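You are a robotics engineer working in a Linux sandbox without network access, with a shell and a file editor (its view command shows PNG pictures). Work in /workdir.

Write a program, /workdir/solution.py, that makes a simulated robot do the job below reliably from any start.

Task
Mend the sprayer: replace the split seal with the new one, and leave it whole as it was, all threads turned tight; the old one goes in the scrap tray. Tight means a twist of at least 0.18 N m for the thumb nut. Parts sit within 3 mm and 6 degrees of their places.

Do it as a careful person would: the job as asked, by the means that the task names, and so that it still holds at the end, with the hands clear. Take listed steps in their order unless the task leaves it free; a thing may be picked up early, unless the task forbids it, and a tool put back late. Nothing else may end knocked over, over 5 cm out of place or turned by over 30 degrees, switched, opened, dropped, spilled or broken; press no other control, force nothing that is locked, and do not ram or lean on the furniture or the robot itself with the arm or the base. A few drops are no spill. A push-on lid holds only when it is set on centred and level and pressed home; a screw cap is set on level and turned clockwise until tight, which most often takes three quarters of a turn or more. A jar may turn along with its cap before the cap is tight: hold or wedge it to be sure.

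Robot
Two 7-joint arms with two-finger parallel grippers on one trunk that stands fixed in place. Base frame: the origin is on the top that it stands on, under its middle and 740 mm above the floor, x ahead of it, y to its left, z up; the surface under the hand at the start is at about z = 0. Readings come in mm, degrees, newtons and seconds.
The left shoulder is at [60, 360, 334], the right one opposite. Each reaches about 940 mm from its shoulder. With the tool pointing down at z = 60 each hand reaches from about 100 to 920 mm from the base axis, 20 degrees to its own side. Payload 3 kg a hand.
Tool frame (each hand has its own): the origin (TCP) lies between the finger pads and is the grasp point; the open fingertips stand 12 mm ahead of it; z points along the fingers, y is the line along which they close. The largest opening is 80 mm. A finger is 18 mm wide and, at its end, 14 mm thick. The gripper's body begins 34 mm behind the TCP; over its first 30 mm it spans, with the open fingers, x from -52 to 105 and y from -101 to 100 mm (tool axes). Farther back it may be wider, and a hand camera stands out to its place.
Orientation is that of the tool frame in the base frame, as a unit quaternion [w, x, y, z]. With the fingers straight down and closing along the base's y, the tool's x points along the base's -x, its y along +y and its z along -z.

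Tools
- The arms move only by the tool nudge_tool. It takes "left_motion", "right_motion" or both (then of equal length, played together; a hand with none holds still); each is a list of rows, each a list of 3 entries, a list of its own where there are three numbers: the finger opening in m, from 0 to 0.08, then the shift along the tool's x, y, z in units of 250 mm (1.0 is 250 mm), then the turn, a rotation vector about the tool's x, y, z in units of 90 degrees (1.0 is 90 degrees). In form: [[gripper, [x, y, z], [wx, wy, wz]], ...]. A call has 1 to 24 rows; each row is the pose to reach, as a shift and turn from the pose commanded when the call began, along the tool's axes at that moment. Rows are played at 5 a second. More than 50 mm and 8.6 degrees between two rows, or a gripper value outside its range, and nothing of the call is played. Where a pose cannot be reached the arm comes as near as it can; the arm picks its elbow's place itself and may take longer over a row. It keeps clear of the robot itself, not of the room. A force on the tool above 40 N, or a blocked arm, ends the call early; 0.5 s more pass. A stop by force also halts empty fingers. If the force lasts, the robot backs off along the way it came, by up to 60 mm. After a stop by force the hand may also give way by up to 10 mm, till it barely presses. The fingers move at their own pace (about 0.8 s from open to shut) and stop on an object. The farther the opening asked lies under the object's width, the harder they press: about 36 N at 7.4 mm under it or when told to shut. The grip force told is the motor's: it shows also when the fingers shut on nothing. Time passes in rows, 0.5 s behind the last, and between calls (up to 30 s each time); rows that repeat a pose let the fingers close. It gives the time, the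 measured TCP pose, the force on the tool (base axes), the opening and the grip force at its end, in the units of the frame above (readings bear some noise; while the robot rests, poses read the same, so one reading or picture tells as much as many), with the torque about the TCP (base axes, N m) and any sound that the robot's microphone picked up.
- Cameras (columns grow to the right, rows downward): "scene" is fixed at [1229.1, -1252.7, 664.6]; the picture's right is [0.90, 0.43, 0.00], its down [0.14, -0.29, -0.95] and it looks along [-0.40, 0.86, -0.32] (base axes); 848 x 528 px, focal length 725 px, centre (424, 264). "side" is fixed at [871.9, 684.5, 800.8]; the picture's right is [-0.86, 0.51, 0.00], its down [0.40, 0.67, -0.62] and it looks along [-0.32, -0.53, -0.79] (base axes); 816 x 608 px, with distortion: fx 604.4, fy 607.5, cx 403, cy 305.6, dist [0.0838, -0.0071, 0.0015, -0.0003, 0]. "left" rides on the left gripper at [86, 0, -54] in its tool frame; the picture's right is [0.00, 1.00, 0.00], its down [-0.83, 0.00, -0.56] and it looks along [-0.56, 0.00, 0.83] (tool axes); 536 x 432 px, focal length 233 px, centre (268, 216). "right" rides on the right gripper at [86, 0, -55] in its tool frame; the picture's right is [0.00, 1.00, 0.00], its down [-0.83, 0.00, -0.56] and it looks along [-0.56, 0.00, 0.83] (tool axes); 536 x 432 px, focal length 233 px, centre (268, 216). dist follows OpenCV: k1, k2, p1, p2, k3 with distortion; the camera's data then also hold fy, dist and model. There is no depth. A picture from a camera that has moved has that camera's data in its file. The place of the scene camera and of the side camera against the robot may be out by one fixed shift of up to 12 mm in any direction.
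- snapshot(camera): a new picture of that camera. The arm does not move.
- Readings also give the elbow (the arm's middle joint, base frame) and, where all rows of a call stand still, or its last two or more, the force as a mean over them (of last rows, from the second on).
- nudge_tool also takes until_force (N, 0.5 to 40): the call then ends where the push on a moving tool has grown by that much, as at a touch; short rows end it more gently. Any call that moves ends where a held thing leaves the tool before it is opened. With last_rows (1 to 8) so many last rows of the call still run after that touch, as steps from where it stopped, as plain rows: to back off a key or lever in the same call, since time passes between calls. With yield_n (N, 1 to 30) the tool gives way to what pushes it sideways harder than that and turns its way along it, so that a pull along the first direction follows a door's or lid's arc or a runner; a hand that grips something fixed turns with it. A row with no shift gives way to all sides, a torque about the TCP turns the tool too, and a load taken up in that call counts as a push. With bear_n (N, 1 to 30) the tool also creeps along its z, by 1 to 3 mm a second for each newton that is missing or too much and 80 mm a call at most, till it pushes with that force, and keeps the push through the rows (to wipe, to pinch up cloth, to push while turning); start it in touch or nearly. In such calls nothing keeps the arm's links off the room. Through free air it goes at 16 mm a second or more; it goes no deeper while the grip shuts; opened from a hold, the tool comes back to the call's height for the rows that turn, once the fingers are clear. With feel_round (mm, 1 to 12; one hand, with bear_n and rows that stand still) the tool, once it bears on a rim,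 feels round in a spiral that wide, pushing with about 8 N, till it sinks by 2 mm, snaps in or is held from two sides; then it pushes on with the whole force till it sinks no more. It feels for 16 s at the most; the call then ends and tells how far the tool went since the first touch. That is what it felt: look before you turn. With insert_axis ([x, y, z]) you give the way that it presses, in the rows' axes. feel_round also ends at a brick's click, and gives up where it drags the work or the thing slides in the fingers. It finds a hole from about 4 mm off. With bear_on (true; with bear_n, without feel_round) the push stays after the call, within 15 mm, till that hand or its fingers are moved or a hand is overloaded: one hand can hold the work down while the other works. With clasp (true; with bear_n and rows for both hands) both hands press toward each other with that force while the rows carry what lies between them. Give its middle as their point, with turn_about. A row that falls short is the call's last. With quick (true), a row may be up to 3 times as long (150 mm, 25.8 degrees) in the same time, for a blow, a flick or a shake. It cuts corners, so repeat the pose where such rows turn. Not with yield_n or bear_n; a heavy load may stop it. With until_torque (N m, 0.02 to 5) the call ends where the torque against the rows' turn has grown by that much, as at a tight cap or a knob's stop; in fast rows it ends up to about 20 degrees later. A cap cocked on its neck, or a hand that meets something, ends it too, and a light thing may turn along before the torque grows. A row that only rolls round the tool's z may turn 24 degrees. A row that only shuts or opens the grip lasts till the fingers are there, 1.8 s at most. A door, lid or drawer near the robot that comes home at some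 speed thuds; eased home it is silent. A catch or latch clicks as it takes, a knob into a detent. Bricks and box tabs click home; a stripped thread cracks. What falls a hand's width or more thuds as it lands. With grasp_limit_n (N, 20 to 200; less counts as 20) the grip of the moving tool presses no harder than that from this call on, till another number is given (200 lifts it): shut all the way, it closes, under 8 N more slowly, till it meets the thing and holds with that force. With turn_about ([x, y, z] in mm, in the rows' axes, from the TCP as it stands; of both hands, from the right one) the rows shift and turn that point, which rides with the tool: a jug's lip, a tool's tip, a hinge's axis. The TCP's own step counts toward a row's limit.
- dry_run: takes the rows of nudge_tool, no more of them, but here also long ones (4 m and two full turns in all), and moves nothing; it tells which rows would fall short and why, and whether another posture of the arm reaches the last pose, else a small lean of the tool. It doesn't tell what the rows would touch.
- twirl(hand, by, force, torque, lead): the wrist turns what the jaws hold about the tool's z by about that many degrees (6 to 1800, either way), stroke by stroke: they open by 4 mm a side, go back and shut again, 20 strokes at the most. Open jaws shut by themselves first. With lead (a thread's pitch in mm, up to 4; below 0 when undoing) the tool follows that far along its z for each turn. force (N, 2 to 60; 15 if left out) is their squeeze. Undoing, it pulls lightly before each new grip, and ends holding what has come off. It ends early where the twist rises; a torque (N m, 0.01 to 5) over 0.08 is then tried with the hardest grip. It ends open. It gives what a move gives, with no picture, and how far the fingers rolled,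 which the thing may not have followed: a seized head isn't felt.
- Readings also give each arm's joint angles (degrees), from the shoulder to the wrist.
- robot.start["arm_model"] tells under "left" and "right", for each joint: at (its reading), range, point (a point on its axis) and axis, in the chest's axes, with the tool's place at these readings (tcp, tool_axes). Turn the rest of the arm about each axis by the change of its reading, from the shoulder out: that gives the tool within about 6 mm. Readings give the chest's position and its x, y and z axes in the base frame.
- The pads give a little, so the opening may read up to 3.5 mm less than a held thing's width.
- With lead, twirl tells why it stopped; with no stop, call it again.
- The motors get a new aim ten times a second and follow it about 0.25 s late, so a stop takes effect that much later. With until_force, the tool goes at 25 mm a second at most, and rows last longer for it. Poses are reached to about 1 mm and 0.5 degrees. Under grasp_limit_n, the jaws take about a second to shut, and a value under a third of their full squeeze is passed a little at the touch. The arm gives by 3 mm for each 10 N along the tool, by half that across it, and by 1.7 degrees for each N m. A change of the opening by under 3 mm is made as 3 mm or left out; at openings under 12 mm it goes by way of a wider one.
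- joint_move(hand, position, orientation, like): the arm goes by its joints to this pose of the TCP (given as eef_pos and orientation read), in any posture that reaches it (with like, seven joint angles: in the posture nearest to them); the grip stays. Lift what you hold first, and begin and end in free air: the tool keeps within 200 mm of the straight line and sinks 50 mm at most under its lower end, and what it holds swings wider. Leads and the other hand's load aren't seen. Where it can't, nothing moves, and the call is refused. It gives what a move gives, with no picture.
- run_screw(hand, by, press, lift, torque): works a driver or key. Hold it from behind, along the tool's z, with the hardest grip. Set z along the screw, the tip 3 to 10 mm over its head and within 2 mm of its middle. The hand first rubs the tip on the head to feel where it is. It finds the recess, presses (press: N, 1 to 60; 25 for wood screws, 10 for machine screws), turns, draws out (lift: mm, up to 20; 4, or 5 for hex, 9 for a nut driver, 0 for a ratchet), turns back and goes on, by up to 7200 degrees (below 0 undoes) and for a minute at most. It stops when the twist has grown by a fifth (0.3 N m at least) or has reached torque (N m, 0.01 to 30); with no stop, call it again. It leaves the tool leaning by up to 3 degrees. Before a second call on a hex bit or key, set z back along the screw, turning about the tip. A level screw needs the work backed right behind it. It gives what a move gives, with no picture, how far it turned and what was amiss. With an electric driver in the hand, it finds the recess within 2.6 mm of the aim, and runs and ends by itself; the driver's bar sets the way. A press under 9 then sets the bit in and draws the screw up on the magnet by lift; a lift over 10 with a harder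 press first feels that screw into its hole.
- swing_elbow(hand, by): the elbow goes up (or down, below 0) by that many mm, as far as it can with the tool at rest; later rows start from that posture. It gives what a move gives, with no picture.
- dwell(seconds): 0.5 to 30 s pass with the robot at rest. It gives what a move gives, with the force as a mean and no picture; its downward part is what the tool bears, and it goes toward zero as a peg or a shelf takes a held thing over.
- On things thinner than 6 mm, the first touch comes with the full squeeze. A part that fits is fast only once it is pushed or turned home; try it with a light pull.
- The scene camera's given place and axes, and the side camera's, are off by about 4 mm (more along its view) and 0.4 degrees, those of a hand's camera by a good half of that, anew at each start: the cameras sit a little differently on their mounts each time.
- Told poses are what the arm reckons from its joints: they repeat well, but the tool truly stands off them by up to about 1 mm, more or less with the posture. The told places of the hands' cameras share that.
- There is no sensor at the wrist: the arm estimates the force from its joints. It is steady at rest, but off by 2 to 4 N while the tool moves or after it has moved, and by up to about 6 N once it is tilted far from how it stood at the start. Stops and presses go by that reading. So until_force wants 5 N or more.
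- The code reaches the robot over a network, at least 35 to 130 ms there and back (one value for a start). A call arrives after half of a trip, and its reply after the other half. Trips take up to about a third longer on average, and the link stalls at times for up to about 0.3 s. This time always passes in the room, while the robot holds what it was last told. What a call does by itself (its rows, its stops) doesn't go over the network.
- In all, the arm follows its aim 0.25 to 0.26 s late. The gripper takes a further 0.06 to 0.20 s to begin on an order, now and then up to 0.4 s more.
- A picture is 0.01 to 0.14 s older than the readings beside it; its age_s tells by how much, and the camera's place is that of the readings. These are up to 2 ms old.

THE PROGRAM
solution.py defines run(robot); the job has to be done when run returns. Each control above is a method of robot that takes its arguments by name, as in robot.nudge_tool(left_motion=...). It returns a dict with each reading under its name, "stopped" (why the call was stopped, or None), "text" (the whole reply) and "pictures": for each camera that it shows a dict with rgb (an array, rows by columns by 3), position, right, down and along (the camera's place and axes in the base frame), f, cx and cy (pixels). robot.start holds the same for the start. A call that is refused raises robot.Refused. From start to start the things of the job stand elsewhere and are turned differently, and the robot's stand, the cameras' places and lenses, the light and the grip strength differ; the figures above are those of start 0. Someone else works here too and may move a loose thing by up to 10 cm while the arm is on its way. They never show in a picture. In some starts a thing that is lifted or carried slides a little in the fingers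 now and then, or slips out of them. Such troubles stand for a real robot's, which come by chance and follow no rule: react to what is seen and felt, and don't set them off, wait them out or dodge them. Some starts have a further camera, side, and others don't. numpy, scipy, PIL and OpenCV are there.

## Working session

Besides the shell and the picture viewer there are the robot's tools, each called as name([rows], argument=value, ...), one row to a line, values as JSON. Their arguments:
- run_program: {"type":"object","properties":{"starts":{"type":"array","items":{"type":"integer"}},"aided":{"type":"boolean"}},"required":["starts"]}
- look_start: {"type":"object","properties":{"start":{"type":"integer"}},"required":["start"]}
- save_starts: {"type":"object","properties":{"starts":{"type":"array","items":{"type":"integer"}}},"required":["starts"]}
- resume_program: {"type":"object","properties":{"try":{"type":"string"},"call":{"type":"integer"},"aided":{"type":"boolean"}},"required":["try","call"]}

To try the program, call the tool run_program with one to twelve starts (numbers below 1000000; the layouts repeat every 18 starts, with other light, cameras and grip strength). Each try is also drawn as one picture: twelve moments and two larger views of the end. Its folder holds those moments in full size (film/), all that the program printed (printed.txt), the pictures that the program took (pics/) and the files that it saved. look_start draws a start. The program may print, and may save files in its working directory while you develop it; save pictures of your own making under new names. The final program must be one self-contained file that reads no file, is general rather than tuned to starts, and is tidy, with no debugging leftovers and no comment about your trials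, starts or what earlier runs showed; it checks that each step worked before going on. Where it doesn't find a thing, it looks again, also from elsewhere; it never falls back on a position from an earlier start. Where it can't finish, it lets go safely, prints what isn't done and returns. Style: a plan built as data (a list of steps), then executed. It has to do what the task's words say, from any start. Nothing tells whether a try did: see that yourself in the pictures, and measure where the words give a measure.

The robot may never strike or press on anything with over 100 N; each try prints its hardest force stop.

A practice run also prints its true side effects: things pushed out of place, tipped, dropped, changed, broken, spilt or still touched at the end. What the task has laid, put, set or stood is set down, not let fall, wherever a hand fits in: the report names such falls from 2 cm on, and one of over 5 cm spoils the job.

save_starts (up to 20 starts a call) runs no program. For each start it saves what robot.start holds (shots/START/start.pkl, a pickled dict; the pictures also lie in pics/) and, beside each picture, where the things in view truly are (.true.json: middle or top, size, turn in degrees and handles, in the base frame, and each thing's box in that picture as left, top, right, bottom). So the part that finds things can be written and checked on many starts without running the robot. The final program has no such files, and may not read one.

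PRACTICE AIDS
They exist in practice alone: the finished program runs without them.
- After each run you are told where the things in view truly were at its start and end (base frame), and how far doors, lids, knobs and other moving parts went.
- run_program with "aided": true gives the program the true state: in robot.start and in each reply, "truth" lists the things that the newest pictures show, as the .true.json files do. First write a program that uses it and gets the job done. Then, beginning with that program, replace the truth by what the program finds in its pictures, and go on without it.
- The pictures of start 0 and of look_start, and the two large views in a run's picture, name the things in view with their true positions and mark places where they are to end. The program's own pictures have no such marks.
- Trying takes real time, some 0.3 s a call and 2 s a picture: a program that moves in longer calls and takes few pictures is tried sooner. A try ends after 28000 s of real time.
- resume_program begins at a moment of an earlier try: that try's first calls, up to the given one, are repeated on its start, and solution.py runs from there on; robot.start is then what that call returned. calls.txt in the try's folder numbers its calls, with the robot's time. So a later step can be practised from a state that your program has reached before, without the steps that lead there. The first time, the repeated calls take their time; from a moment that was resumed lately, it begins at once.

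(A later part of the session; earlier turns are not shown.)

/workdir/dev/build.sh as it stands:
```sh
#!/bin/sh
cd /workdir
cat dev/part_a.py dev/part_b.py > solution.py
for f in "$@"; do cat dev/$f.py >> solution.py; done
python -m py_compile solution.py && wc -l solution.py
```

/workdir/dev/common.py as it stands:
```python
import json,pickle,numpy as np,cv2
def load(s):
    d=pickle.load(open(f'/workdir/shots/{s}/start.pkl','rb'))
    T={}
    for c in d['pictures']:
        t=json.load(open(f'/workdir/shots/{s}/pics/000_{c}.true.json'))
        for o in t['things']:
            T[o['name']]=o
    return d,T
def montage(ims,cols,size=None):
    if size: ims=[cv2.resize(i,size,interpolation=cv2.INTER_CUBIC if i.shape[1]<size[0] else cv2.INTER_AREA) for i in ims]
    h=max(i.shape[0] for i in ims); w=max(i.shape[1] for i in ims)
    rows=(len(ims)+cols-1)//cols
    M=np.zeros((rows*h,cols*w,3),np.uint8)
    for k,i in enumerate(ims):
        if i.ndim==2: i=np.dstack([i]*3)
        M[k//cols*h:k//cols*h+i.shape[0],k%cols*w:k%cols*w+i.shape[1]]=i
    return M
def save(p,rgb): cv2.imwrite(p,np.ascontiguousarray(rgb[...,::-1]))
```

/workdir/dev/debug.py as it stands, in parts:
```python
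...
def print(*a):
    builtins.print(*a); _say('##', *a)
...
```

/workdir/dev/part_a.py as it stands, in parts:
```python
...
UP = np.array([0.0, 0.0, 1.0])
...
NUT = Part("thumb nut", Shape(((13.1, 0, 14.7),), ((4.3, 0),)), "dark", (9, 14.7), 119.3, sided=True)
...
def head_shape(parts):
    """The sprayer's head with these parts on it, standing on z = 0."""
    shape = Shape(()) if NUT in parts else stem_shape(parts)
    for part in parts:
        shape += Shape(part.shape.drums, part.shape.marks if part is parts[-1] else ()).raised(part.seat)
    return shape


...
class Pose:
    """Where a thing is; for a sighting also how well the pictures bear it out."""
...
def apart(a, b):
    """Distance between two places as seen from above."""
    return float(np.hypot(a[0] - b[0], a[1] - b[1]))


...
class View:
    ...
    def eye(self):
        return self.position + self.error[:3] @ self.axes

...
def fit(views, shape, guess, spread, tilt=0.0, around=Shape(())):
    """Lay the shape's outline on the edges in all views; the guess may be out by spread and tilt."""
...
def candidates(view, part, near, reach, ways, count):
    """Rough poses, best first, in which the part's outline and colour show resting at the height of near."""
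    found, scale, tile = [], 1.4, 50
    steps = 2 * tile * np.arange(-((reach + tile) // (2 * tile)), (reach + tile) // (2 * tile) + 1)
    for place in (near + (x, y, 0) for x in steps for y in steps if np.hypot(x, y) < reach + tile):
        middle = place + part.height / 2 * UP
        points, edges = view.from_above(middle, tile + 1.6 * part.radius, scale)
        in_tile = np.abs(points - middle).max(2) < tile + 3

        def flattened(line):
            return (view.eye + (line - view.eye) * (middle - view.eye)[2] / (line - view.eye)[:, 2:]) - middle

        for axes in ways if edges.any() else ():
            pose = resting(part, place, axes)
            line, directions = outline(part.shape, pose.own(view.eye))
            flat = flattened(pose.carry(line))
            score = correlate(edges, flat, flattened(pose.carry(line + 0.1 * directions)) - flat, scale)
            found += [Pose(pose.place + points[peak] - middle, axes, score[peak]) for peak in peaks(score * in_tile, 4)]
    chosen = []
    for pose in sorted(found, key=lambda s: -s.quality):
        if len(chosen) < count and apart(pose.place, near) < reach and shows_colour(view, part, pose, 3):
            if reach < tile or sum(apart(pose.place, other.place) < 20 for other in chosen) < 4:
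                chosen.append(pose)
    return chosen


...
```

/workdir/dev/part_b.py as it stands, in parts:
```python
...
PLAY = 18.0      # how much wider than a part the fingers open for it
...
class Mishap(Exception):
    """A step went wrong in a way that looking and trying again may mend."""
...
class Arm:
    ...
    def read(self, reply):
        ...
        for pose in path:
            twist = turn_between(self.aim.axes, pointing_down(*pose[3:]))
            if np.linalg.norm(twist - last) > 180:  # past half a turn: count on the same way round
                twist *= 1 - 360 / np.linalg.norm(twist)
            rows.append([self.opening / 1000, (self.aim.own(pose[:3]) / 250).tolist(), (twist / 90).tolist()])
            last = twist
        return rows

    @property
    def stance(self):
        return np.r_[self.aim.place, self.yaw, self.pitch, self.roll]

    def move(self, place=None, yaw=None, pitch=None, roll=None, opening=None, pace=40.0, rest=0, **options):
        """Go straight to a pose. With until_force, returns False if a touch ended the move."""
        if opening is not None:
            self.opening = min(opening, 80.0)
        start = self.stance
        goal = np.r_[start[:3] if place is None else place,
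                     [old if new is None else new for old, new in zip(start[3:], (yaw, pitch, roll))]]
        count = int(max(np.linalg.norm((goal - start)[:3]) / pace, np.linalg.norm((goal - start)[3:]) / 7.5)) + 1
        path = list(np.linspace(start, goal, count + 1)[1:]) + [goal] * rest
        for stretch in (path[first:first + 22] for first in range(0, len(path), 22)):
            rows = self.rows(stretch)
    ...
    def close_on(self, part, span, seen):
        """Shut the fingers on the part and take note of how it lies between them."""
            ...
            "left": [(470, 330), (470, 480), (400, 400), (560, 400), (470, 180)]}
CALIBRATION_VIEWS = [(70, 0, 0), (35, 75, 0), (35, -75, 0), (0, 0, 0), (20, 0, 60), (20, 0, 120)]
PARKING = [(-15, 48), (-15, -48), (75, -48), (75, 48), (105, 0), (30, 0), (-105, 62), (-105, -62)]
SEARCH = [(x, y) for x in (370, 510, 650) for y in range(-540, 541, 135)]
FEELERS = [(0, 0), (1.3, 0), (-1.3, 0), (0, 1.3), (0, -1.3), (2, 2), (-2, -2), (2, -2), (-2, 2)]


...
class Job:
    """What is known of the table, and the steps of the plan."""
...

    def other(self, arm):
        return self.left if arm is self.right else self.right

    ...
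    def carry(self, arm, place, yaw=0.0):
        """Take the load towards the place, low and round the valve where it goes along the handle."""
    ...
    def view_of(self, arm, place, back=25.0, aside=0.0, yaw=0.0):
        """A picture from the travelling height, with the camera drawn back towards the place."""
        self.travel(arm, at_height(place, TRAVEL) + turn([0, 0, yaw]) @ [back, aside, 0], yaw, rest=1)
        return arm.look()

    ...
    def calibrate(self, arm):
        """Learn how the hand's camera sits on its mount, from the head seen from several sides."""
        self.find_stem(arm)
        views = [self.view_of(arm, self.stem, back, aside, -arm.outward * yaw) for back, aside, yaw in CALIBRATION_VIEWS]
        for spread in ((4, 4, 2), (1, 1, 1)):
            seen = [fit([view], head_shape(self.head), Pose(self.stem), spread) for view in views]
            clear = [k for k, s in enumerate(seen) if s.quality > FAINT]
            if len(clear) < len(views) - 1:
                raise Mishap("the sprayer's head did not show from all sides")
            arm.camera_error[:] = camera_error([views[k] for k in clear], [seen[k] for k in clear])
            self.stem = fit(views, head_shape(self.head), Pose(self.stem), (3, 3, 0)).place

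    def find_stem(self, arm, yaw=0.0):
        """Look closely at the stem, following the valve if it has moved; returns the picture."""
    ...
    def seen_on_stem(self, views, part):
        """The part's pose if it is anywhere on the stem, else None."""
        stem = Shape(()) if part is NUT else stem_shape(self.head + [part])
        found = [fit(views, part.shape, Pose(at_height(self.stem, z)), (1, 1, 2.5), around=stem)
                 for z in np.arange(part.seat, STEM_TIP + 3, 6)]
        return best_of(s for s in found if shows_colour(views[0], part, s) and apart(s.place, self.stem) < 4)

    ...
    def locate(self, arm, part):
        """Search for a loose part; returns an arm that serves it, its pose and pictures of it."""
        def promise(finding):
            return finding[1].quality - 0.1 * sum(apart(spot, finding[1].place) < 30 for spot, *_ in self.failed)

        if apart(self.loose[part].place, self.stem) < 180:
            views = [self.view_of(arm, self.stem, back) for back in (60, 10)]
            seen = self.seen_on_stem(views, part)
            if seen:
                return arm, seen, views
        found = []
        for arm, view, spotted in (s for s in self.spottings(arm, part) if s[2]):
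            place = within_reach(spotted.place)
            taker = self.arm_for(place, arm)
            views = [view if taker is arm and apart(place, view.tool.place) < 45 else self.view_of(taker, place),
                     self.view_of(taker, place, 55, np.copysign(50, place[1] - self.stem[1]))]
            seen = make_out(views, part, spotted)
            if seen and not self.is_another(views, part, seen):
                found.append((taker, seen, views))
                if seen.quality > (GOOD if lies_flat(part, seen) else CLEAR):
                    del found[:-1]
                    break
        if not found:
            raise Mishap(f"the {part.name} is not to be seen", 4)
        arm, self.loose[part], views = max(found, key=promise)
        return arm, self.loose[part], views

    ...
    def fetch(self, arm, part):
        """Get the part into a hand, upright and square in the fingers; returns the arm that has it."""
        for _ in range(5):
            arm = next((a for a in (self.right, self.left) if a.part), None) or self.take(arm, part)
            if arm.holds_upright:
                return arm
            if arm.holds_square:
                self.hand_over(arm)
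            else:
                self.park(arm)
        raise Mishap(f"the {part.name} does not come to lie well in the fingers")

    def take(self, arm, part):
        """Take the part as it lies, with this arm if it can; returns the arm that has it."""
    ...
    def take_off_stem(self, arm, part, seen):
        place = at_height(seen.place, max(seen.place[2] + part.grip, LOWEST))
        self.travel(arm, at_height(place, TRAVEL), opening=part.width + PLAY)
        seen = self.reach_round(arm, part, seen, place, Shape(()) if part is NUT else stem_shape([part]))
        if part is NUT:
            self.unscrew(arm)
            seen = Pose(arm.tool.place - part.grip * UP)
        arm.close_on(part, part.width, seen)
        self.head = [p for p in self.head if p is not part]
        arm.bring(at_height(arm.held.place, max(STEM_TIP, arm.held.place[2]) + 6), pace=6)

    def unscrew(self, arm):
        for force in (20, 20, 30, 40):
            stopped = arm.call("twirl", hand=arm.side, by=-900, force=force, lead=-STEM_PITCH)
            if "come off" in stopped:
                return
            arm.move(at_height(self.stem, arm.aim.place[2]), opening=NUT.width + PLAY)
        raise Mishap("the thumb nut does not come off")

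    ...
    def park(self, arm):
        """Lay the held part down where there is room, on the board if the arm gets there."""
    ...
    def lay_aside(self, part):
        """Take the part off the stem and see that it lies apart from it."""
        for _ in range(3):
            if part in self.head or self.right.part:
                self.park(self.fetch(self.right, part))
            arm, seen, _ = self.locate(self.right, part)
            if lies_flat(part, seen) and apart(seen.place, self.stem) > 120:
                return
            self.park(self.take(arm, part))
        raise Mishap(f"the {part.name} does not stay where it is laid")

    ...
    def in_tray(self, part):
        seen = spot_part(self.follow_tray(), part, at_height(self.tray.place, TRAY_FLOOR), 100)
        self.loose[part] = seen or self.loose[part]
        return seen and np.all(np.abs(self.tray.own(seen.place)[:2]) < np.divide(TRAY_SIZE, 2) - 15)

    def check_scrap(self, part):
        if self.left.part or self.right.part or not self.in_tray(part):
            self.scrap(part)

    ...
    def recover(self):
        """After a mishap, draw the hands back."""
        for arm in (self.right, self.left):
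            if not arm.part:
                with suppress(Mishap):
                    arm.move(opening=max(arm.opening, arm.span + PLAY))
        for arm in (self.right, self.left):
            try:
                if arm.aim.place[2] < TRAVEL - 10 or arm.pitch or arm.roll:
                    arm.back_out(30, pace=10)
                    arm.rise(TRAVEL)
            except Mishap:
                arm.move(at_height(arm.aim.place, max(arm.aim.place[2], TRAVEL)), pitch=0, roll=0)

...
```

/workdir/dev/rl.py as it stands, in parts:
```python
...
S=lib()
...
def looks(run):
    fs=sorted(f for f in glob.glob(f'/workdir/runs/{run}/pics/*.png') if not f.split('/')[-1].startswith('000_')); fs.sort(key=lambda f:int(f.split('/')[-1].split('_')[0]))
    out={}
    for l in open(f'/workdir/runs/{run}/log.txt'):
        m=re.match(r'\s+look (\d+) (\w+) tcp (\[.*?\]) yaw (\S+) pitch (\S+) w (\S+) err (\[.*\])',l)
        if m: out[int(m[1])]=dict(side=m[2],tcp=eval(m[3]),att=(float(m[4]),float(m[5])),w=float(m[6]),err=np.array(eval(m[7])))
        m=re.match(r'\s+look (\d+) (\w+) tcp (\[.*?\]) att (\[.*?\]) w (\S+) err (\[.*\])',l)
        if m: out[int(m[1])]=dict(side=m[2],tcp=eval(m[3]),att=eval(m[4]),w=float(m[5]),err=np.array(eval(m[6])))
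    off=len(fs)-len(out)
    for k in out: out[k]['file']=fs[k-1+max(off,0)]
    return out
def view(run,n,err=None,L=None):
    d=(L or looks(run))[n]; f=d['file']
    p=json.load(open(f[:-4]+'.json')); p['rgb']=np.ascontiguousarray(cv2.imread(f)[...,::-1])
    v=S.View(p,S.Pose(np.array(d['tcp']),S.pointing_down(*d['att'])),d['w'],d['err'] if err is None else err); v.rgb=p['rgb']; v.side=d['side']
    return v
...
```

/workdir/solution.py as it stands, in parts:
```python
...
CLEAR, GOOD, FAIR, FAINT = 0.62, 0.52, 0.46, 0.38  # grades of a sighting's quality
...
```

```bash
cd /workdir/dev; python - <<'E'
def edit(f,pairs):
    s=open(f).read()
    for a,b in pairs:
        assert s.count(a)==1,a
        s=s.replace(a,b)
    open(f,'w').write(s)
edit('part_a.py',[
('''            flat = flattened(pose.carry(line))
''','''            if pose.carry(line)[:, 2].max() > view.eye[2] - 20:
                continue
            flat = flattened(pose.carry(line))
'''),
('''            if reach < tile or sum(apart(pose.place, other.place) < 20 for other in chosen) < 4:
''','''            if reach < tile or sum(apart(pose.place, s.place) < 20 for s in chosen) < 4:  # leave room for other places
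'''),
])
edit('part_b.py',[
('''        if part is NUT:
            self.unscrew(arm)
            seen = Pose(arm.tool.place - part.grip * UP)
        arm.close_on(part, part.width, seen)
        self.head = [p for p in self.head if p is not part]
''','''        self.head, self.loose[part] = [p for p in self.head if p is not part], seen
        if part is NUT:
            self.unscrew(arm)
            seen = Pose(arm.tool.place - part.grip * UP)
        arm.close_on(part, part.width, seen)
'''),
('''    def other(self, arm):
''','''    @property
    def holder(self):
        """The arm that holds a part, if one does."""
        return next((arm for arm in (self.right, self.left) if arm.part), None)

    def other(self, arm):
'''),
("arm = next((a for a in (self.right, self.left) if a.part), None) or self.take(arm, part)","arm = self.holder or self.take(arm, part)"),
("if part in self.head or self.right.part:","if part in self.head or self.holder:"),
("if self.left.part or self.right.part or not self.in_tray(part):","if self.holder or not self.in_tray(part):"),
('''        for arm in (self.right, self.left):
            if arm.part:
                self.park(arm)
''','''        if self.holder:
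            self.park(self.holder)
'''),
('''        views = [self.view_of(arm, self.stem, back, aside, -arm.outward * yaw) for back, aside, yaw in CALIBRATION_VIEWS]
''','''        views = [self.view_of(arm, self.stem, back, aside, -arm.outward * yaw) for back, aside, yaw in ROUND_VIEWS]
'''),
("CALIBRATION_VIEWS = [(70, 0, 0), (35, 75, 0), (35, -75, 0), (0, 0, 0), (20, 0, 60), (20, 0, 120)]","ROUND_VIEWS = [(70, 0, 0), (35, 75, 0), (35, -75, 0), (0, 0, 0), (20, 0, 60), (20, 0, 120)]  # back, aside, yaw"),
("(-105, 62), (-105, -62)]\n","(-105, 62), (-105, -62)]  # on the board\n"),
("(2, -2), (-2, 2)]\n","(2, -2), (-2, 2)]  # round the stem\n"),
])
E
./build.sh; awk 'length>120{print FILENAME": "FNR": "length}' ../solution.py; cat > nutloss.py <<'E'

# ---- the nut is lost once right at the end of the unscrewing, and once while it is screwed on
_unscrew = Job.unscrew; _once = [1]
def _unscrew2(self, arm):
    _unscrew(self, arm)
    if _once and _once.pop():
        arm.move(opening=NUT.width + PLAY, rest=2); arm.move(arm.aim.place + 30 * UP); print('  [nut let go]')
Job.unscrew = _unscrew2
_turn_nut = Job.turn_nut; _count = [0]
def _turn_nut2(self, arm, by, torque):
    r = _turn_nut(self, arm, by, torque); _count[0] += 1
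    if _count[0] == 3: raise Mishap('[interrupted]')
    return r
Job.turn_nut = _turn_nut2
E
./build.sh debug nutloss
```

```text
1340 solution.py
1413 solution.py
```

run_program(starts=[14], aided=true)

```text
start 14: the program ran to its end; ended at 1210 s after 475 calls; force stops 0; side effects: none; picture: runs/030_start14/film.png
truly, at the start (base frame, mm): spray valve middle [541.0, 50.0, 63.0], turned 81.0 degrees; new seal middle [401.0, -221.0, 21.0], turned 81.0 degrees; brass diffuser middle [547.0, 83.0, 89.0], turned 81.0 degrees; rubber bumper middle [547.0, 83.0, 101.0], turned 81.0 degrees; spray face middle [547.0, 83.0, 110.0], turned 81.0 degrees; thumb nut middle [547.0, 83.0, 126.0], turned 81.0 degrees; split seal middle [547.0, 83.0, 80.0], turned 81.0 degrees; spray scrap top [560.0, 325.0, 4.0], turned 65.0 degrees; white parts board middle [500.0, -237.0, 8.0], turned 81.0 degrees; scrap tray middle [560.0, 325.0, 14.0], turned 65.0 degrees; sprayer leaflet middle [174.0, 14.0, 133.0], turned 94.0 degrees
truly, at the end (base frame, mm): spray valve middle [538.0, 52.0, 63.0], turned 83.0 degrees; new seal middle [542.0, 85.0, 80.0], turned 128.0 degrees; brass diffuser middle [542.0, 85.0, 89.0], turned 81.0 degrees; rubber bumper middle [543.0, 85.0, 101.0], turned 76.0 degrees; spray face middle [542.0, 85.0, 110.0], turned 73.0 degrees; thumb nut middle [542.0, 85.0, 126.0], turned -15.0 degrees; split seal middle [555.0, 325.0, 9.0], turned 80.0 degrees; spray scrap top [560.0, 325.0, 4.0], turned 65.0 degrees; scrap tray middle [560.0, 325.0, 14.0], turned 65.0 degrees; white parts board middle [500.0, -238.0, 8.0], turned 81.0 degrees
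  [nut let go]
unscrew the thumb nut: the fingers missed the thumb nut
screw the thumb nut tight: [interrupted]
screw the thumb nut tight: the thumb nut does not sit in its place
Done: the sprayer has its new seal, the thumb nut is tight, the old seal is in the tray.
```

```bash
cd /workdir/runs/030_start14; n=$(grep -n "interrupted" log.txt | cut -d: -f1); m=$(grep -n "does not sit" log.txt | cut -d: -f1); sed -n "$((n-7)),$((m+8))p" log.txt | grep -v "look\|can_reach" | sed 's/ q \[[^]]*\]//; s/ nudge aim/ n/' | cut -c1-170 | awk 'NR<=44 || NR>=58' | head -75
```

```text
 583.6 r n [545.4  83.7 137.9] [180   0   0] err [-0.2 -0.   0.7] w 44.0/0.1 F [ 0.7  0.4 -0.4]  
 592.3 r twirl aim [545.3  83.7 138.2] [180   0   0] err [ 2.   0.5 -0.7] w 40.8/0.1 F [ 1.2 -0.8 -0.2] 150.0 
 593.5 r n [547.3  84.2 137.5] [30  0  0] err [ 0.   0.  -0.1] w 43.7/0.1 F [ 0.4 -0.5 -0.3]  
 598.1 r n [545.4  83.7 137.5] [180   0   0] err [-0.2 -0.2  0.6] w 43.7/0.0 F [ 0.9 -0.4  0.4]  
 606.8 r twirl aim [545.3  83.7 137.7] [180   0   0] err [ 1.7  0.6 -0.1] w 40.8/0.1 F [ 0.3 -0.3  0.1] 150.0 
 608.0 r n [547.   84.3 137.6] [30  0  0] err [-0.2 -0.2 -0.2] w 43.7/0.0 F [ 0.2 -0.6  0.2]  
 612.6 r n [545.4  83.7 137.5] [180   0   0] err [ 0.4 -0.3  0.8] w 43.7/0.2 F [ 0.5 -0.2 -0.6]  
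## screw the thumb nut tight: [interrupted]
 613.4 r n [545.6  83.6 137.8] [180   0   0] err [ 0.1 -0.   0.4] w 43.7/0.1 F [ 0.6  0.  -0.5]  
 614.1 l n [469.9 479.9 330.2] [0 0 0] err [ 0.5 -0.1 -0.2] w 62.9/0.1 F [0.5 1.5 0.1]  
 615.5 r n [545.6  83.6 167.9] [180   0   0] err [ 0.1 -0.1 -0.6] w 43.7/0.2 F [-0.5 -0.1 -0.5]  
 620.5 r n [598.2  83.7 165.3] [22  0  0] err [ 0.7 -0.2 -0.2] w 43.7/0.0 F [ 1.   0.9 -0.5]  
 621.8 r n [605.4  83.7 165. ] [0 0 0] err [ 0.4  0.5 -0.3] w 43.7/0.0 F [1.3 0.2 0.1]  
 623.1 r n [555.4  83.7 165. ] [0 0 0] err [-0.  -0.3  0.4] w 43.7/0.1 F [ 1.3  1.  -0.5]  
      seen_on_stem thumb nut: [545.5  84.3 122. ] tilt 0 q 0.76 e 57 (0.0s)
 624.1 r n [545.5  84.3 165. ] [0 0 0] err [-0.1 -0.4 -0.1] w 43.7/0.1 F [1.3 0.2 0.1]  
 624.9 r n [545.5  84.3 158. ] [0 0 0] err [-0.  -0.1 -0. ] w 43.7/0.1 F [ 1.4 -0.4  0.6]  
 627.2 r n [545.5  84.3 136. ] [0 0 0] err [ 0.1 -0.4 -0.5] w 43.7/0.3 F [0.9 0.4 0.1]  
      fit confirm n1 r13.1 [545.5  84.3 122. ] -> [546.5  84.4 122. ] tilt 0 q 0.73 e 27
 664.5 r twirl aim [545.5  84.2 135.8] [0 0 0] err [ 1.3 -0.7  7.7] w 26.2/17.1 F [ 0.7  0.  -0.3] -620.0 it has come off its thread and is still held
 665.6 r n [546.8  83.5 143.5] [260   0   0] err [-0.4  0.5  0.3] w 25.9/29.6 F [ 1.7 -0.8 -0.4]  
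 666.6 r n [546.4  84.  149.8] [260   0   0] err [-0.8 -0.3  0.6] w 25.9/29.7 F [ 0.8  0.8 -0.5]  
 667.4 r n [546.1  83.9 165. ] [260   0   0] err [-0.   0.  -0.3] w 25.9/29.6 F [ 1.3 -0.4 -0.3]  
 670.1 r n [545.4  83.7 165. ] [180   0   0] err [0.2 0.3 0.1] w 25.9/29.5 F [ 1.2  0.1 -0.7]  
 671.1 r n [520.4  83.7 165. ] [180   0   0] err [ 0.3 -0.  -0.2] w 25.9/29.5 F [ 0.7  0.2 -0.1]  
      fit find_stem n1 r4.2 [545.4  83.7   0. ] -> [545.5  83.9   0. ] tilt 0 q 0.81 e 151
      fit find_stem n1 r4.2 [545.5  83.9   0. ] -> [545.6  84.1   0. ] tilt 0 q 0.62 e 14
      check_load [-2.6 -0.4 14.3] tilt 180 q 0.85 e 0 square True (0.1s)
 672.1 r n [548.2  83.7 153.6] [180   0   0] err [-0.1  0.2  0.3] w 25.9/29.0 F [0.9 0.9 0.1]  
 673.0 r n [548.2  83.7 144.6] [180   0   0] err [-0.5  0.1 -0.3] w 25.9/29.5 F [ 1.8  0.3 -0.6]  
 673.8 r n [548.2  83.7 141.6] [180   0   0] err [-0.2  0.1 -0.4] w 25.9/30.0 F [ 1.1 -0.7 -0.5]  
 683.7 r n [548.1  83.7 141.5] [180   0   0] err [-4.8  1.7 -3.9] w 25.7/28.9 F [ 1.4 -0.1 -0.6]  row 3: it sank and bears again, or is held from two sides; t
 691.5 r twirl aim [543.3  85.4 137.6] [180   0   0] err [-1.7 -0.3 -0.7] w 40.8/0.1 F [ 1.  -0.2  0.6] 150.0 
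 692.7 r n [541.6  85.1 136.9] [30  0  0] err [ 0.  -0.1  0. ] w 44.0/0.1 F [ 1.6  0.2 -0.1]  
 697.5 r n [545.6  84.1 136.9] [180   0   0] err [-0.2  0.8 -0.1] w 44.0/0.1 F [ 0.4  0.1 -0.3]  
 706.1 r twirl aim [545.5  84.4 136.9] [180   0   0] err [-5.6  0.   0.1] w 41.0/0.0 F [ 0.7  0.9 -0.4] 150.0 
 707.4 r n [539.9  84.4 137. ] [30  0  0] err [ 0.   0.  -0.1] w 44.0/0.0 F [ 0.7  0.9 -0.4]  
 712.0 r n [545.6  84.1 137. ] [180   0   0] err [-0.3  0.3 -0.2] w 44.0/0.0 F [1.5 0.6 0.6]  
 720.6 r twirl aim [545.5  84.2 136.9] [180   0   0] err [-5.9  0.4  0.2] w 41.3/0.0 F [1.6 0.1 0.1] 150.0 
 721.9 r n [539.6  84.6 137.1] [30  0  0] err [ 0.   0.1 -0.1] w 44.3/0.1 F [ 0.5 -0.1 -1. ]  
 726.7 r n [545.6  84.1 137.1] [180   0   0] err [-0.3 -0.3  0.3] w 44.3/0.0 F [1.2 1.4 0.3]  
 735.3 r twirl aim [545.5  84.  137.2] [180   0   0] err [-6.2  0.6  0.3] w 41.0/0.0 F [ 1.1  0.2 -0.2] 150.0 
 736.6 r n [539.3  84.6 137.5] [30  0  0] err [ 0.   0.  -0.1] w 44.0/0.1 F [1.1 0.3 0. ]  
 741.1 r n [545.6  84.1 137.5] [180   0   0] err [ 0.1  0.  -0.6] w 44.0/0.0 F [ 1.1  1.2 -0.8]  
 808.3 r n [539.2  84.2 137.7] [30  0  0] err [0. 0. 0.] w 44.0/0.0 F [ 0.7 -0.1  0.1]  
 813.1 r n [545.6  84.1 137.7] [180   0   0] err [0.5 0.1 0.1] w 44.0/0.1 F [ 1.2  0.1 -0.8]  
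 829.5 r twirl aim [545.8  84.1 137.7] [180   0   0] err [-3.6  1.4  0.2] w 40.2/0.0 F [ 1.1 -0.4  0.6] 108.0 the twist at the wrist rose to the torque asked for
 830.7 r n [542.2  85.5 137.9] [104   0   0] err [ 0.  -0.1  0. ] w 44.3/0.0 F [ 1.1 -0.2  0.7]  
 833.5 r n [545.6  84.1 137.9] [180   0   0] err [-0.3 -0.1  0.5] w 44.3/0.0 F [1.2 0.6 0.4]  
 841.4 r twirl aim [545.5  84.1 138.1] [180   0   0] err [-0.9 -1.   1.5] w 39.2/0.1 F [ 0.9  0.5 -0.7] 45.0 
 842.6 r n [544.6  83.1 139.6] [135   0   0] err [ 0.   0.  -0.1] w 44.0/0.0 F [ 0.9  0.5 -0.6]  
 844.6 r n [545.6  84.1 139.6] [180   0   0] err [-0.3 -0.1 -0.6] w 44.0/0.0 F [1.  0.1 0.5]  
 857.1 r twirl aim [545.5  84.1 139.4] [180   0   0] err [-0.9  1.4  0.7] w 40.0/0.1 F [1.  0.1 0. ] 2.0 the twist at the wrist rose to the torque asked for
 858.3 r n [544.6  85.5 140.1] [173   0   0] err [0.  0.1 0. ] w 44.0/0.1 F [1.1 0.2 0. ]  
 859.1 r n [545.6  84.1 140.1] [180   0   0] err [-0.7  0.5 -0.2] w 44.0/0.0 F [ 1.4  0.8 -0.9]  
 859.9 r n [545.3  84.3 165. ] [180   0   0] err [ 0.3 -0.9  0. ] w 44.0/0.0 F [ 0.3 -0.2 -0.3]  
 860.8 r n [545.6  84.1 165. ] [180   0   0] err [-0.1 -0.5 -0.3] w 44.0/0.1 F [-0.1 -0.2 -0.4]  
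 862.2 r n [485.6  84.2 165. ] [180   0   0] err [ 0.  -0.1  0.1] w 44.0/0.0 F [ 0.8 -0.1  0.8]  
      seen_on_stem thumb nut: [543.8  85.3 123.1] tilt 0 q 0.53 e 19 (0.0s)
## screw the thumb nut tight: the thumb nut does not sit in its place
 863.1 r n [485.6  84.2 165. ] [180   0   0] err [ 0.  -0.1  0.1] w 44.0/0.1 F [0.9 0.  0.7]  
 863.9 l n [470.1 479.9 330.1] [0 0 0] err [ 0.3 -0.2 -0.1] w 62.9/0.1 F [0.4 0.9 0.4]  
 869.0 r n [591.2  84.1 165. ] [22  0  0] err [-0.3  0.  -0.2] w 44.0/0.1 F [0.5 0.5 0.7]  
 870.3 r n [605.6  84.1 165. ] [0 0 0] err [ 0.7 -0.1 -0.1] w 44.0/0.1 F [1.  1.5 0.3]  
 871.6 r n [555.6  84.1 165. ] [0 0 0] err [-0.3 -0.1  0.2] w 44.0/0.0 F [ 1.2 -0.3  0.3]  
      seen_on_stem thumb nut: [544.3  85.5 115.6] tilt 0 q 0.69 e 46 (0.0s)
```

```bash
cd /workdir/runs; for r in 02[0-9]_start* 030*; do grep -B1 -A4 "it sank" $r/log.txt | awk -v r=$r '/it sank/{t=$1-p; s=$0; sub(/.*err /,"",s); sub(/ w .*/,"",s); printf "%s feel %.1fs %s",r,t,s; k=1} /twirl/&&k{s=$0; sub(/.*err /,"",s); sub(/ w .*/,"",s); printf "  tw %s",s; if(++k>2){print "";k=0}} {if($1+0>0)p=$1}'; done; grep -h "seen_on_stem thumb nut: \[" 02[0-9]*/log.txt | cut -c30-70 | tr '\n' ';' | cut -c1-900
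```

```text
021_start30 feel 6.0s [-2.2 -0.3 -5.1]  tw [ 0.7  0.  -0.2]  tw [ 0.1 -0.1 -0.6]
021_start31 feel 4.3s [ 0.3  0.7 -3.5]  tw [-0.5 -0.5 -0.5]  tw [ 0.4  0.8 -0.6]
022_start2 feel 5.0s [-0.6 -0.1 -4.5]  tw [-0.6  0.  -0.5]  tw [ 1.4 -0.3 -0.6]
024_start0 feel 3.7s [-0.2  0.3 -3.4]  tw [ 0.2  0.  -0.4]  tw [-0.3  0.5 -0.4]
024_start1 feel 11.2s [-1.3  0.1 -4.5]  tw [-0.1  0.3 -0.9]  tw [-2.  -0.6  0.1]
024_start3 feel 5.6s [-0.6  0.1 -3.7]  tw [-0.5 -0.2 -0.4]  tw [ 1.9  0.5 -0.6]
024_start4 feel 5.0s [-0.3  0.  -3.7]  tw [-0.1  0.2 -0.4]  tw [ 0.1  1.4 -0.7]
025_start5 feel 4.3s [-0.4 -0.1 -3.3]  tw [ 2.1  0.8 -1. ]  tw [ 0.2  0.  -0.8]
026_start7 feel 4.8s [ 0.4  0.4 -3.2]  tw [-0.1 -0.3 -0.4]  tw [ 0.5  1.3 -0. ]
026_start9 feel 5.4s [-0.   0.4 -3.6]  tw [ 0.5  0.5 -0.6]  tw [-1.  -0.1  0.3]
028_start10 feel 4.9s [ 0.7  0.4 -3.7]  tw [ 0.5  0.2 -0.6]  tw [-1.  -0.9 -0.5]
028_start8 feel 5.6s [-0.5  0.1 -3.4]  tw [ 2.4  0.6 -0.5]  tw [-0.1  0.2 -0.3]
029_start11 feel 5.4s [-0.1  0.5 -4.3]  tw [-0.3 -0.1 -0.5]  tw [ 0.6  0.2 -0.6]
029_start12 feel 5.4s [-0.2 -0.5 -3.7]  tw [ 0.2  0.1 -0.6]  tw [-0.   0.1  0.1]
030_start14 feel 5.1s [-0.1 -0.8 -3.1]  tw [-3.6 -0.6 -0.8]  tw [ 2.   0.5 -0.7]
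030_start14 feel 9.9s [-4.8  1.7 -3.9]  tw [-1.7 -0.3 -0.7]  tw [-5.6  0.   0.1]
030_start14 feel 4.3s [-0.6  0.4 -3.6]  tw [-2.5 -1.1 -0.6]  tw [1.5 0.2 0.2]
 [530.6 -12.9 119.8] tilt 0 q 0.80 e 55 (; [561.7  74.8 118.4] tilt 0 q 0.77 e 58 (; [512.3  -5.3 117.6] tilt 0 q 0.78 e 53 (; [572.7 124.5 118.7] tilt 0 q 0.73 e 46 (; [526.1 -12.4 117.7] tilt 0 q 0.78 e 52 (; [ 531.9 -103.9  117.8] tilt 0 q 0.73 e 5; [540.6  86.7 118.6] tilt 0 q 0.70 e 42 (; [557.1 146.  119.1] tilt 0 q 0.68 e 45 (; [541.5  42.2 119.4] tilt 0 q 0.75 e 49 (; [484.4 141.9 118.9] tilt 0 q 0.71 e 50 (; [512.8  87.2 119.1] tilt 0 q 0.71 e 44 (; [584.5  41.3 118.1] tilt 0 q 0.80 e 54 (; [530.9  40.9 121.1] tilt 0 q 0.68 e 45 (; [528.9 -14.2 117.3] tilt 0 q 0.76 e 57 (;
```

```bash
cd /workdir/dev; cat > t53.py <<'E'
from rl import *
import os
order=[S.SEAT,S.NEW_SEAL,S.DIFFUSER,S.BUMPER,S.FACE,S.NUT]
res={}
for run in sorted(os.listdir('/workdir/runs')):
    if not os.path.exists(f'/workdir/runs/{run}/log.txt') or int(run[:3])<21: continue
    L=looks(run); seq=[]; stem=None; rel=False; building=False
    for l in open(f'/workdir/runs/{run}/log.txt'):
        if l.startswith('====='): building='put on' in l or 'screw the' in l and 'unscrew' not in l
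        m=re.match(r'\s+look (\d+)',l)
        if m: seq.append(int(m[1]))
        m=re.match(r'\s+fit find_stem.*-> \[(.*?)\]',l)
        if m: stem=np.array(m[1].split(),float)
        m=re.match(r'\s+seen_on_stem (.*?): \[(.*?)\]',l)
        if m and building and S.apart(L[seq[-2]]['tcp'],stem)<3:
            part=next(p for p in order if p.name==m[1]); k=order.index(part)
            vs=[view(run,n,L=L) for n in seq[-2:]]
            j=object.__new__(S.Job); j.head=order[:k]; j.stem=stem
            a=j.seen_on_stem(vs,part)
            h=S.fit(vs,S.head_shape(order[:k+1]),S.Pose(stem),(3,3,0)); j.stem=h.place
            b=j.seen_on_stem(vs,part)
            res.setdefault(part.name,[]).append((a.place[2]-part.seat if a else np.nan,b.place[2]-part.seat,S.apart(h.place,stem),h.quality,b.quality))
for k,r in res.items():
    r=np.array(r); print(k,len(r),'old',np.sort(r[:,0])[[0,1,-2,-1]],'new',np.sort(r[:,1])[[0,1,-2,-1]],'shift',np.sort(r[:,2])[-3:],'q',r[:,3].min().round(2),r[:,4].min().round(2))
E
python t53.py
```

```text
new seal 16 old [-0.46 -0.32  1.03  1.25] new [-0.48 -0.28  0.37  1.24] shift [1.02 1.02 1.36] q 0.67 0.83
diffuser 16 old [-0.74 -0.53  0.43  0.71] new [-0.69 -0.4   0.71  0.79] shift [0.41 0.53 0.63] q 0.82 0.83
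bumper 16 old [-0.46 -0.14  0.61  0.75] new [-0.14 -0.1   0.59  0.76] shift [0.81 0.99 1.02] q 0.83 0.84
spray face 15 old [-1.1  -0.65  0.41  0.49] new [-1.1  -0.71  0.41  0.48] shift [0.45 0.46 0.88] q 0.83 0.85
thumb nut 16 old [-1.98 -1.61  1.72   nan] new [-1.89 -1.5   0.86  1.87] shift [0.87 1.13 4.53] q 0.79 0.68
```

```bash
cd /workdir/dev; python - <<'E'
s=open('part_b.py').read()
a='''        seen = self.seen_on_stem(views, part)
        if not seen or not -4 < seen.place[2] - part.seat < 2:
'''
b='''        head = fit(views, head_shape(self.head + [part]), Pose(self.stem), (3, 3, 0))
        if head.quality > CLEAR:
            self.stem = head.place  # the valve may have been nudged
        seen = self.seen_on_stem(views, part)
        if not seen or not -4 < seen.place[2] - part.seat < 3:
'''
assert s.count(a)==1
open('part_b.py','w').write(s.replace(a,b))
E
./build.sh; awk 'length>120{print FILENAME": "FNR": "length}' ../solution.py; cp ../solution.py clean_v1.py
```

```text
1343 solution.py
```

run_program(starts=[36])

```text
start 36: the program ran to its end; ended at 745 s after 355 calls; force stops 0; side effects: none; picture: runs/031_start36/film.png
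truly, at the start (base frame, mm): spray valve middle [572.0, 91.0, 63.0], turned 88.0 degrees; new seal middle [469.0, -197.0, 21.0], turned 88.0 degrees; brass diffuser middle [573.0, 125.0, 89.0], turned 88.0 degrees; rubber bumper middle [573.0, 125.0, 101.0], turned 88.0 degrees; spray face middle [573.0, 125.0, 110.0], turned 88.0 degrees; thumb nut middle [573.0, 125.0, 126.0], turned 88.0 degrees; split seal middle [573.0, 125.0, 80.0], turned 88.0 degrees; spray scrap top [589.0, 416.0, 4.0], turned 62.0 degrees; scrap tray middle [589.0, 416.0, 14.0], turned 62.0 degrees; white parts board middle [569.0, -199.0, 8.0], turned 88.0 degrees; sprayer leaflet middle [198.0, 62.0, 133.0], turned 97.0 degrees
truly, at the end (base frame, mm): spray valve middle [572.0, 91.0, 63.0], turned 89.0 degrees; new seal middle [572.0, 125.0, 79.0], turned 88.0 degrees; brass diffuser middle [572.0, 125.0, 89.0], turned 88.0 degrees; rubber bumper middle [572.0, 125.0, 101.0], turned 88.0 degrees; spray face middle [572.0, 125.0, 110.0], turned 87.0 degrees; thumb nut middle [573.0, 125.0, 126.0], turned 43.0 degrees; split seal middle [588.0, 414.0, 9.0], turned 88.0 degrees; spray scrap top [589.0, 416.0, 4.0], turned 62.0 degrees; scrap tray middle [589.0, 416.0, 14.0], turned 62.0 degrees; white parts board middle [569.0, -199.0, 8.0], turned 88.0 degrees
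Done: the sprayer has its new seal, the thumb nut is tight, the old seal is in the tray.
```

View /workdir/runs/031_start36/film.png

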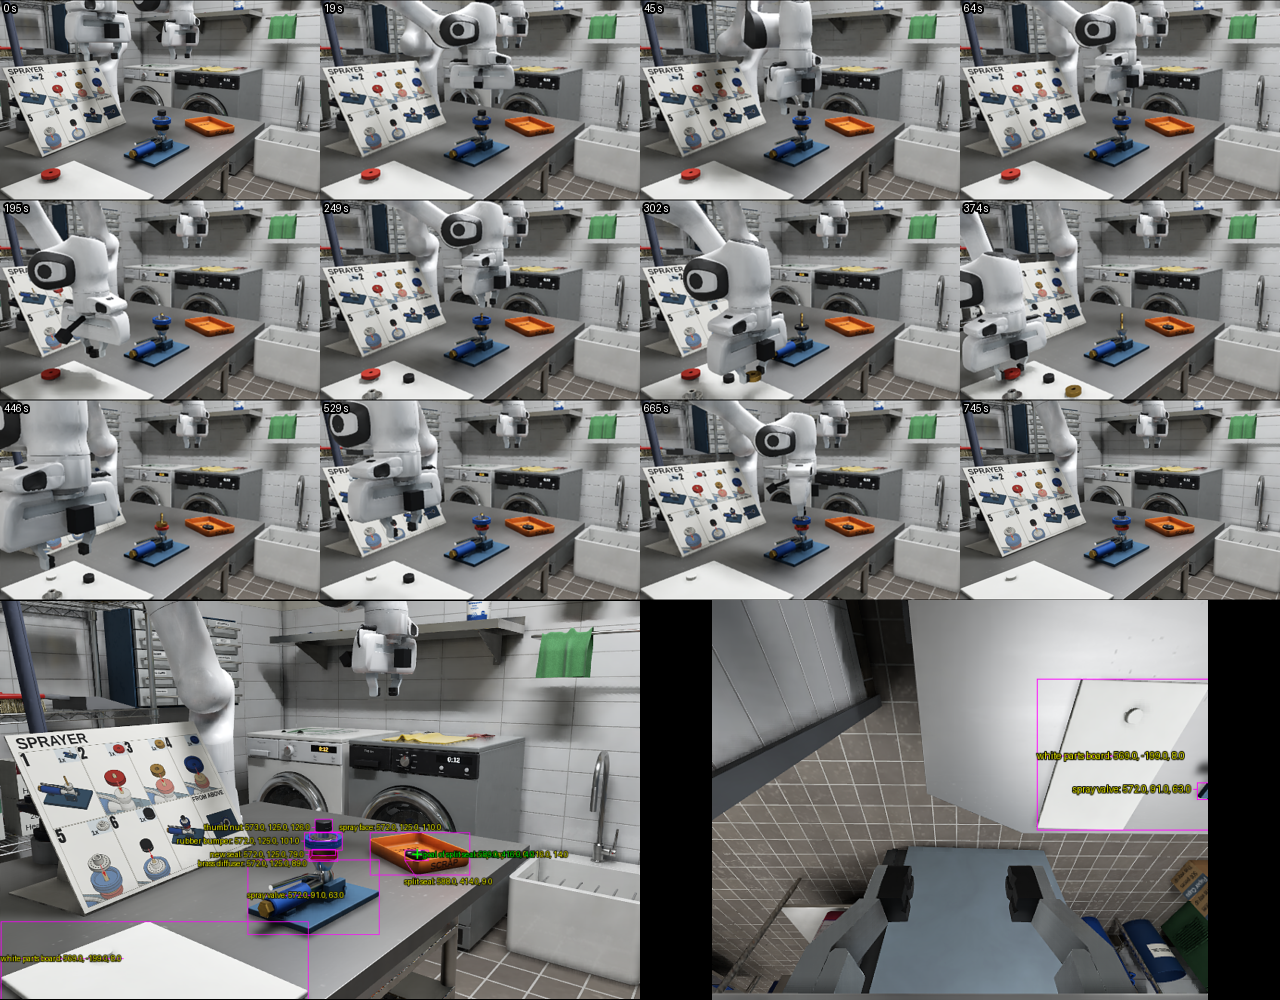

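```bash
cd /workdir/runs/031_start36; ls; grep -i "twirl" calls.txt | tail -5 | cut -c1-330
```

```text
calls.txt
film
film.png
pics
printed.txt
solution.py
331 665.4 s twirl
334 679.5 s twirl
337 701.2 s twirl
340 712.6 s twirl
343 727.8 s twirl
```

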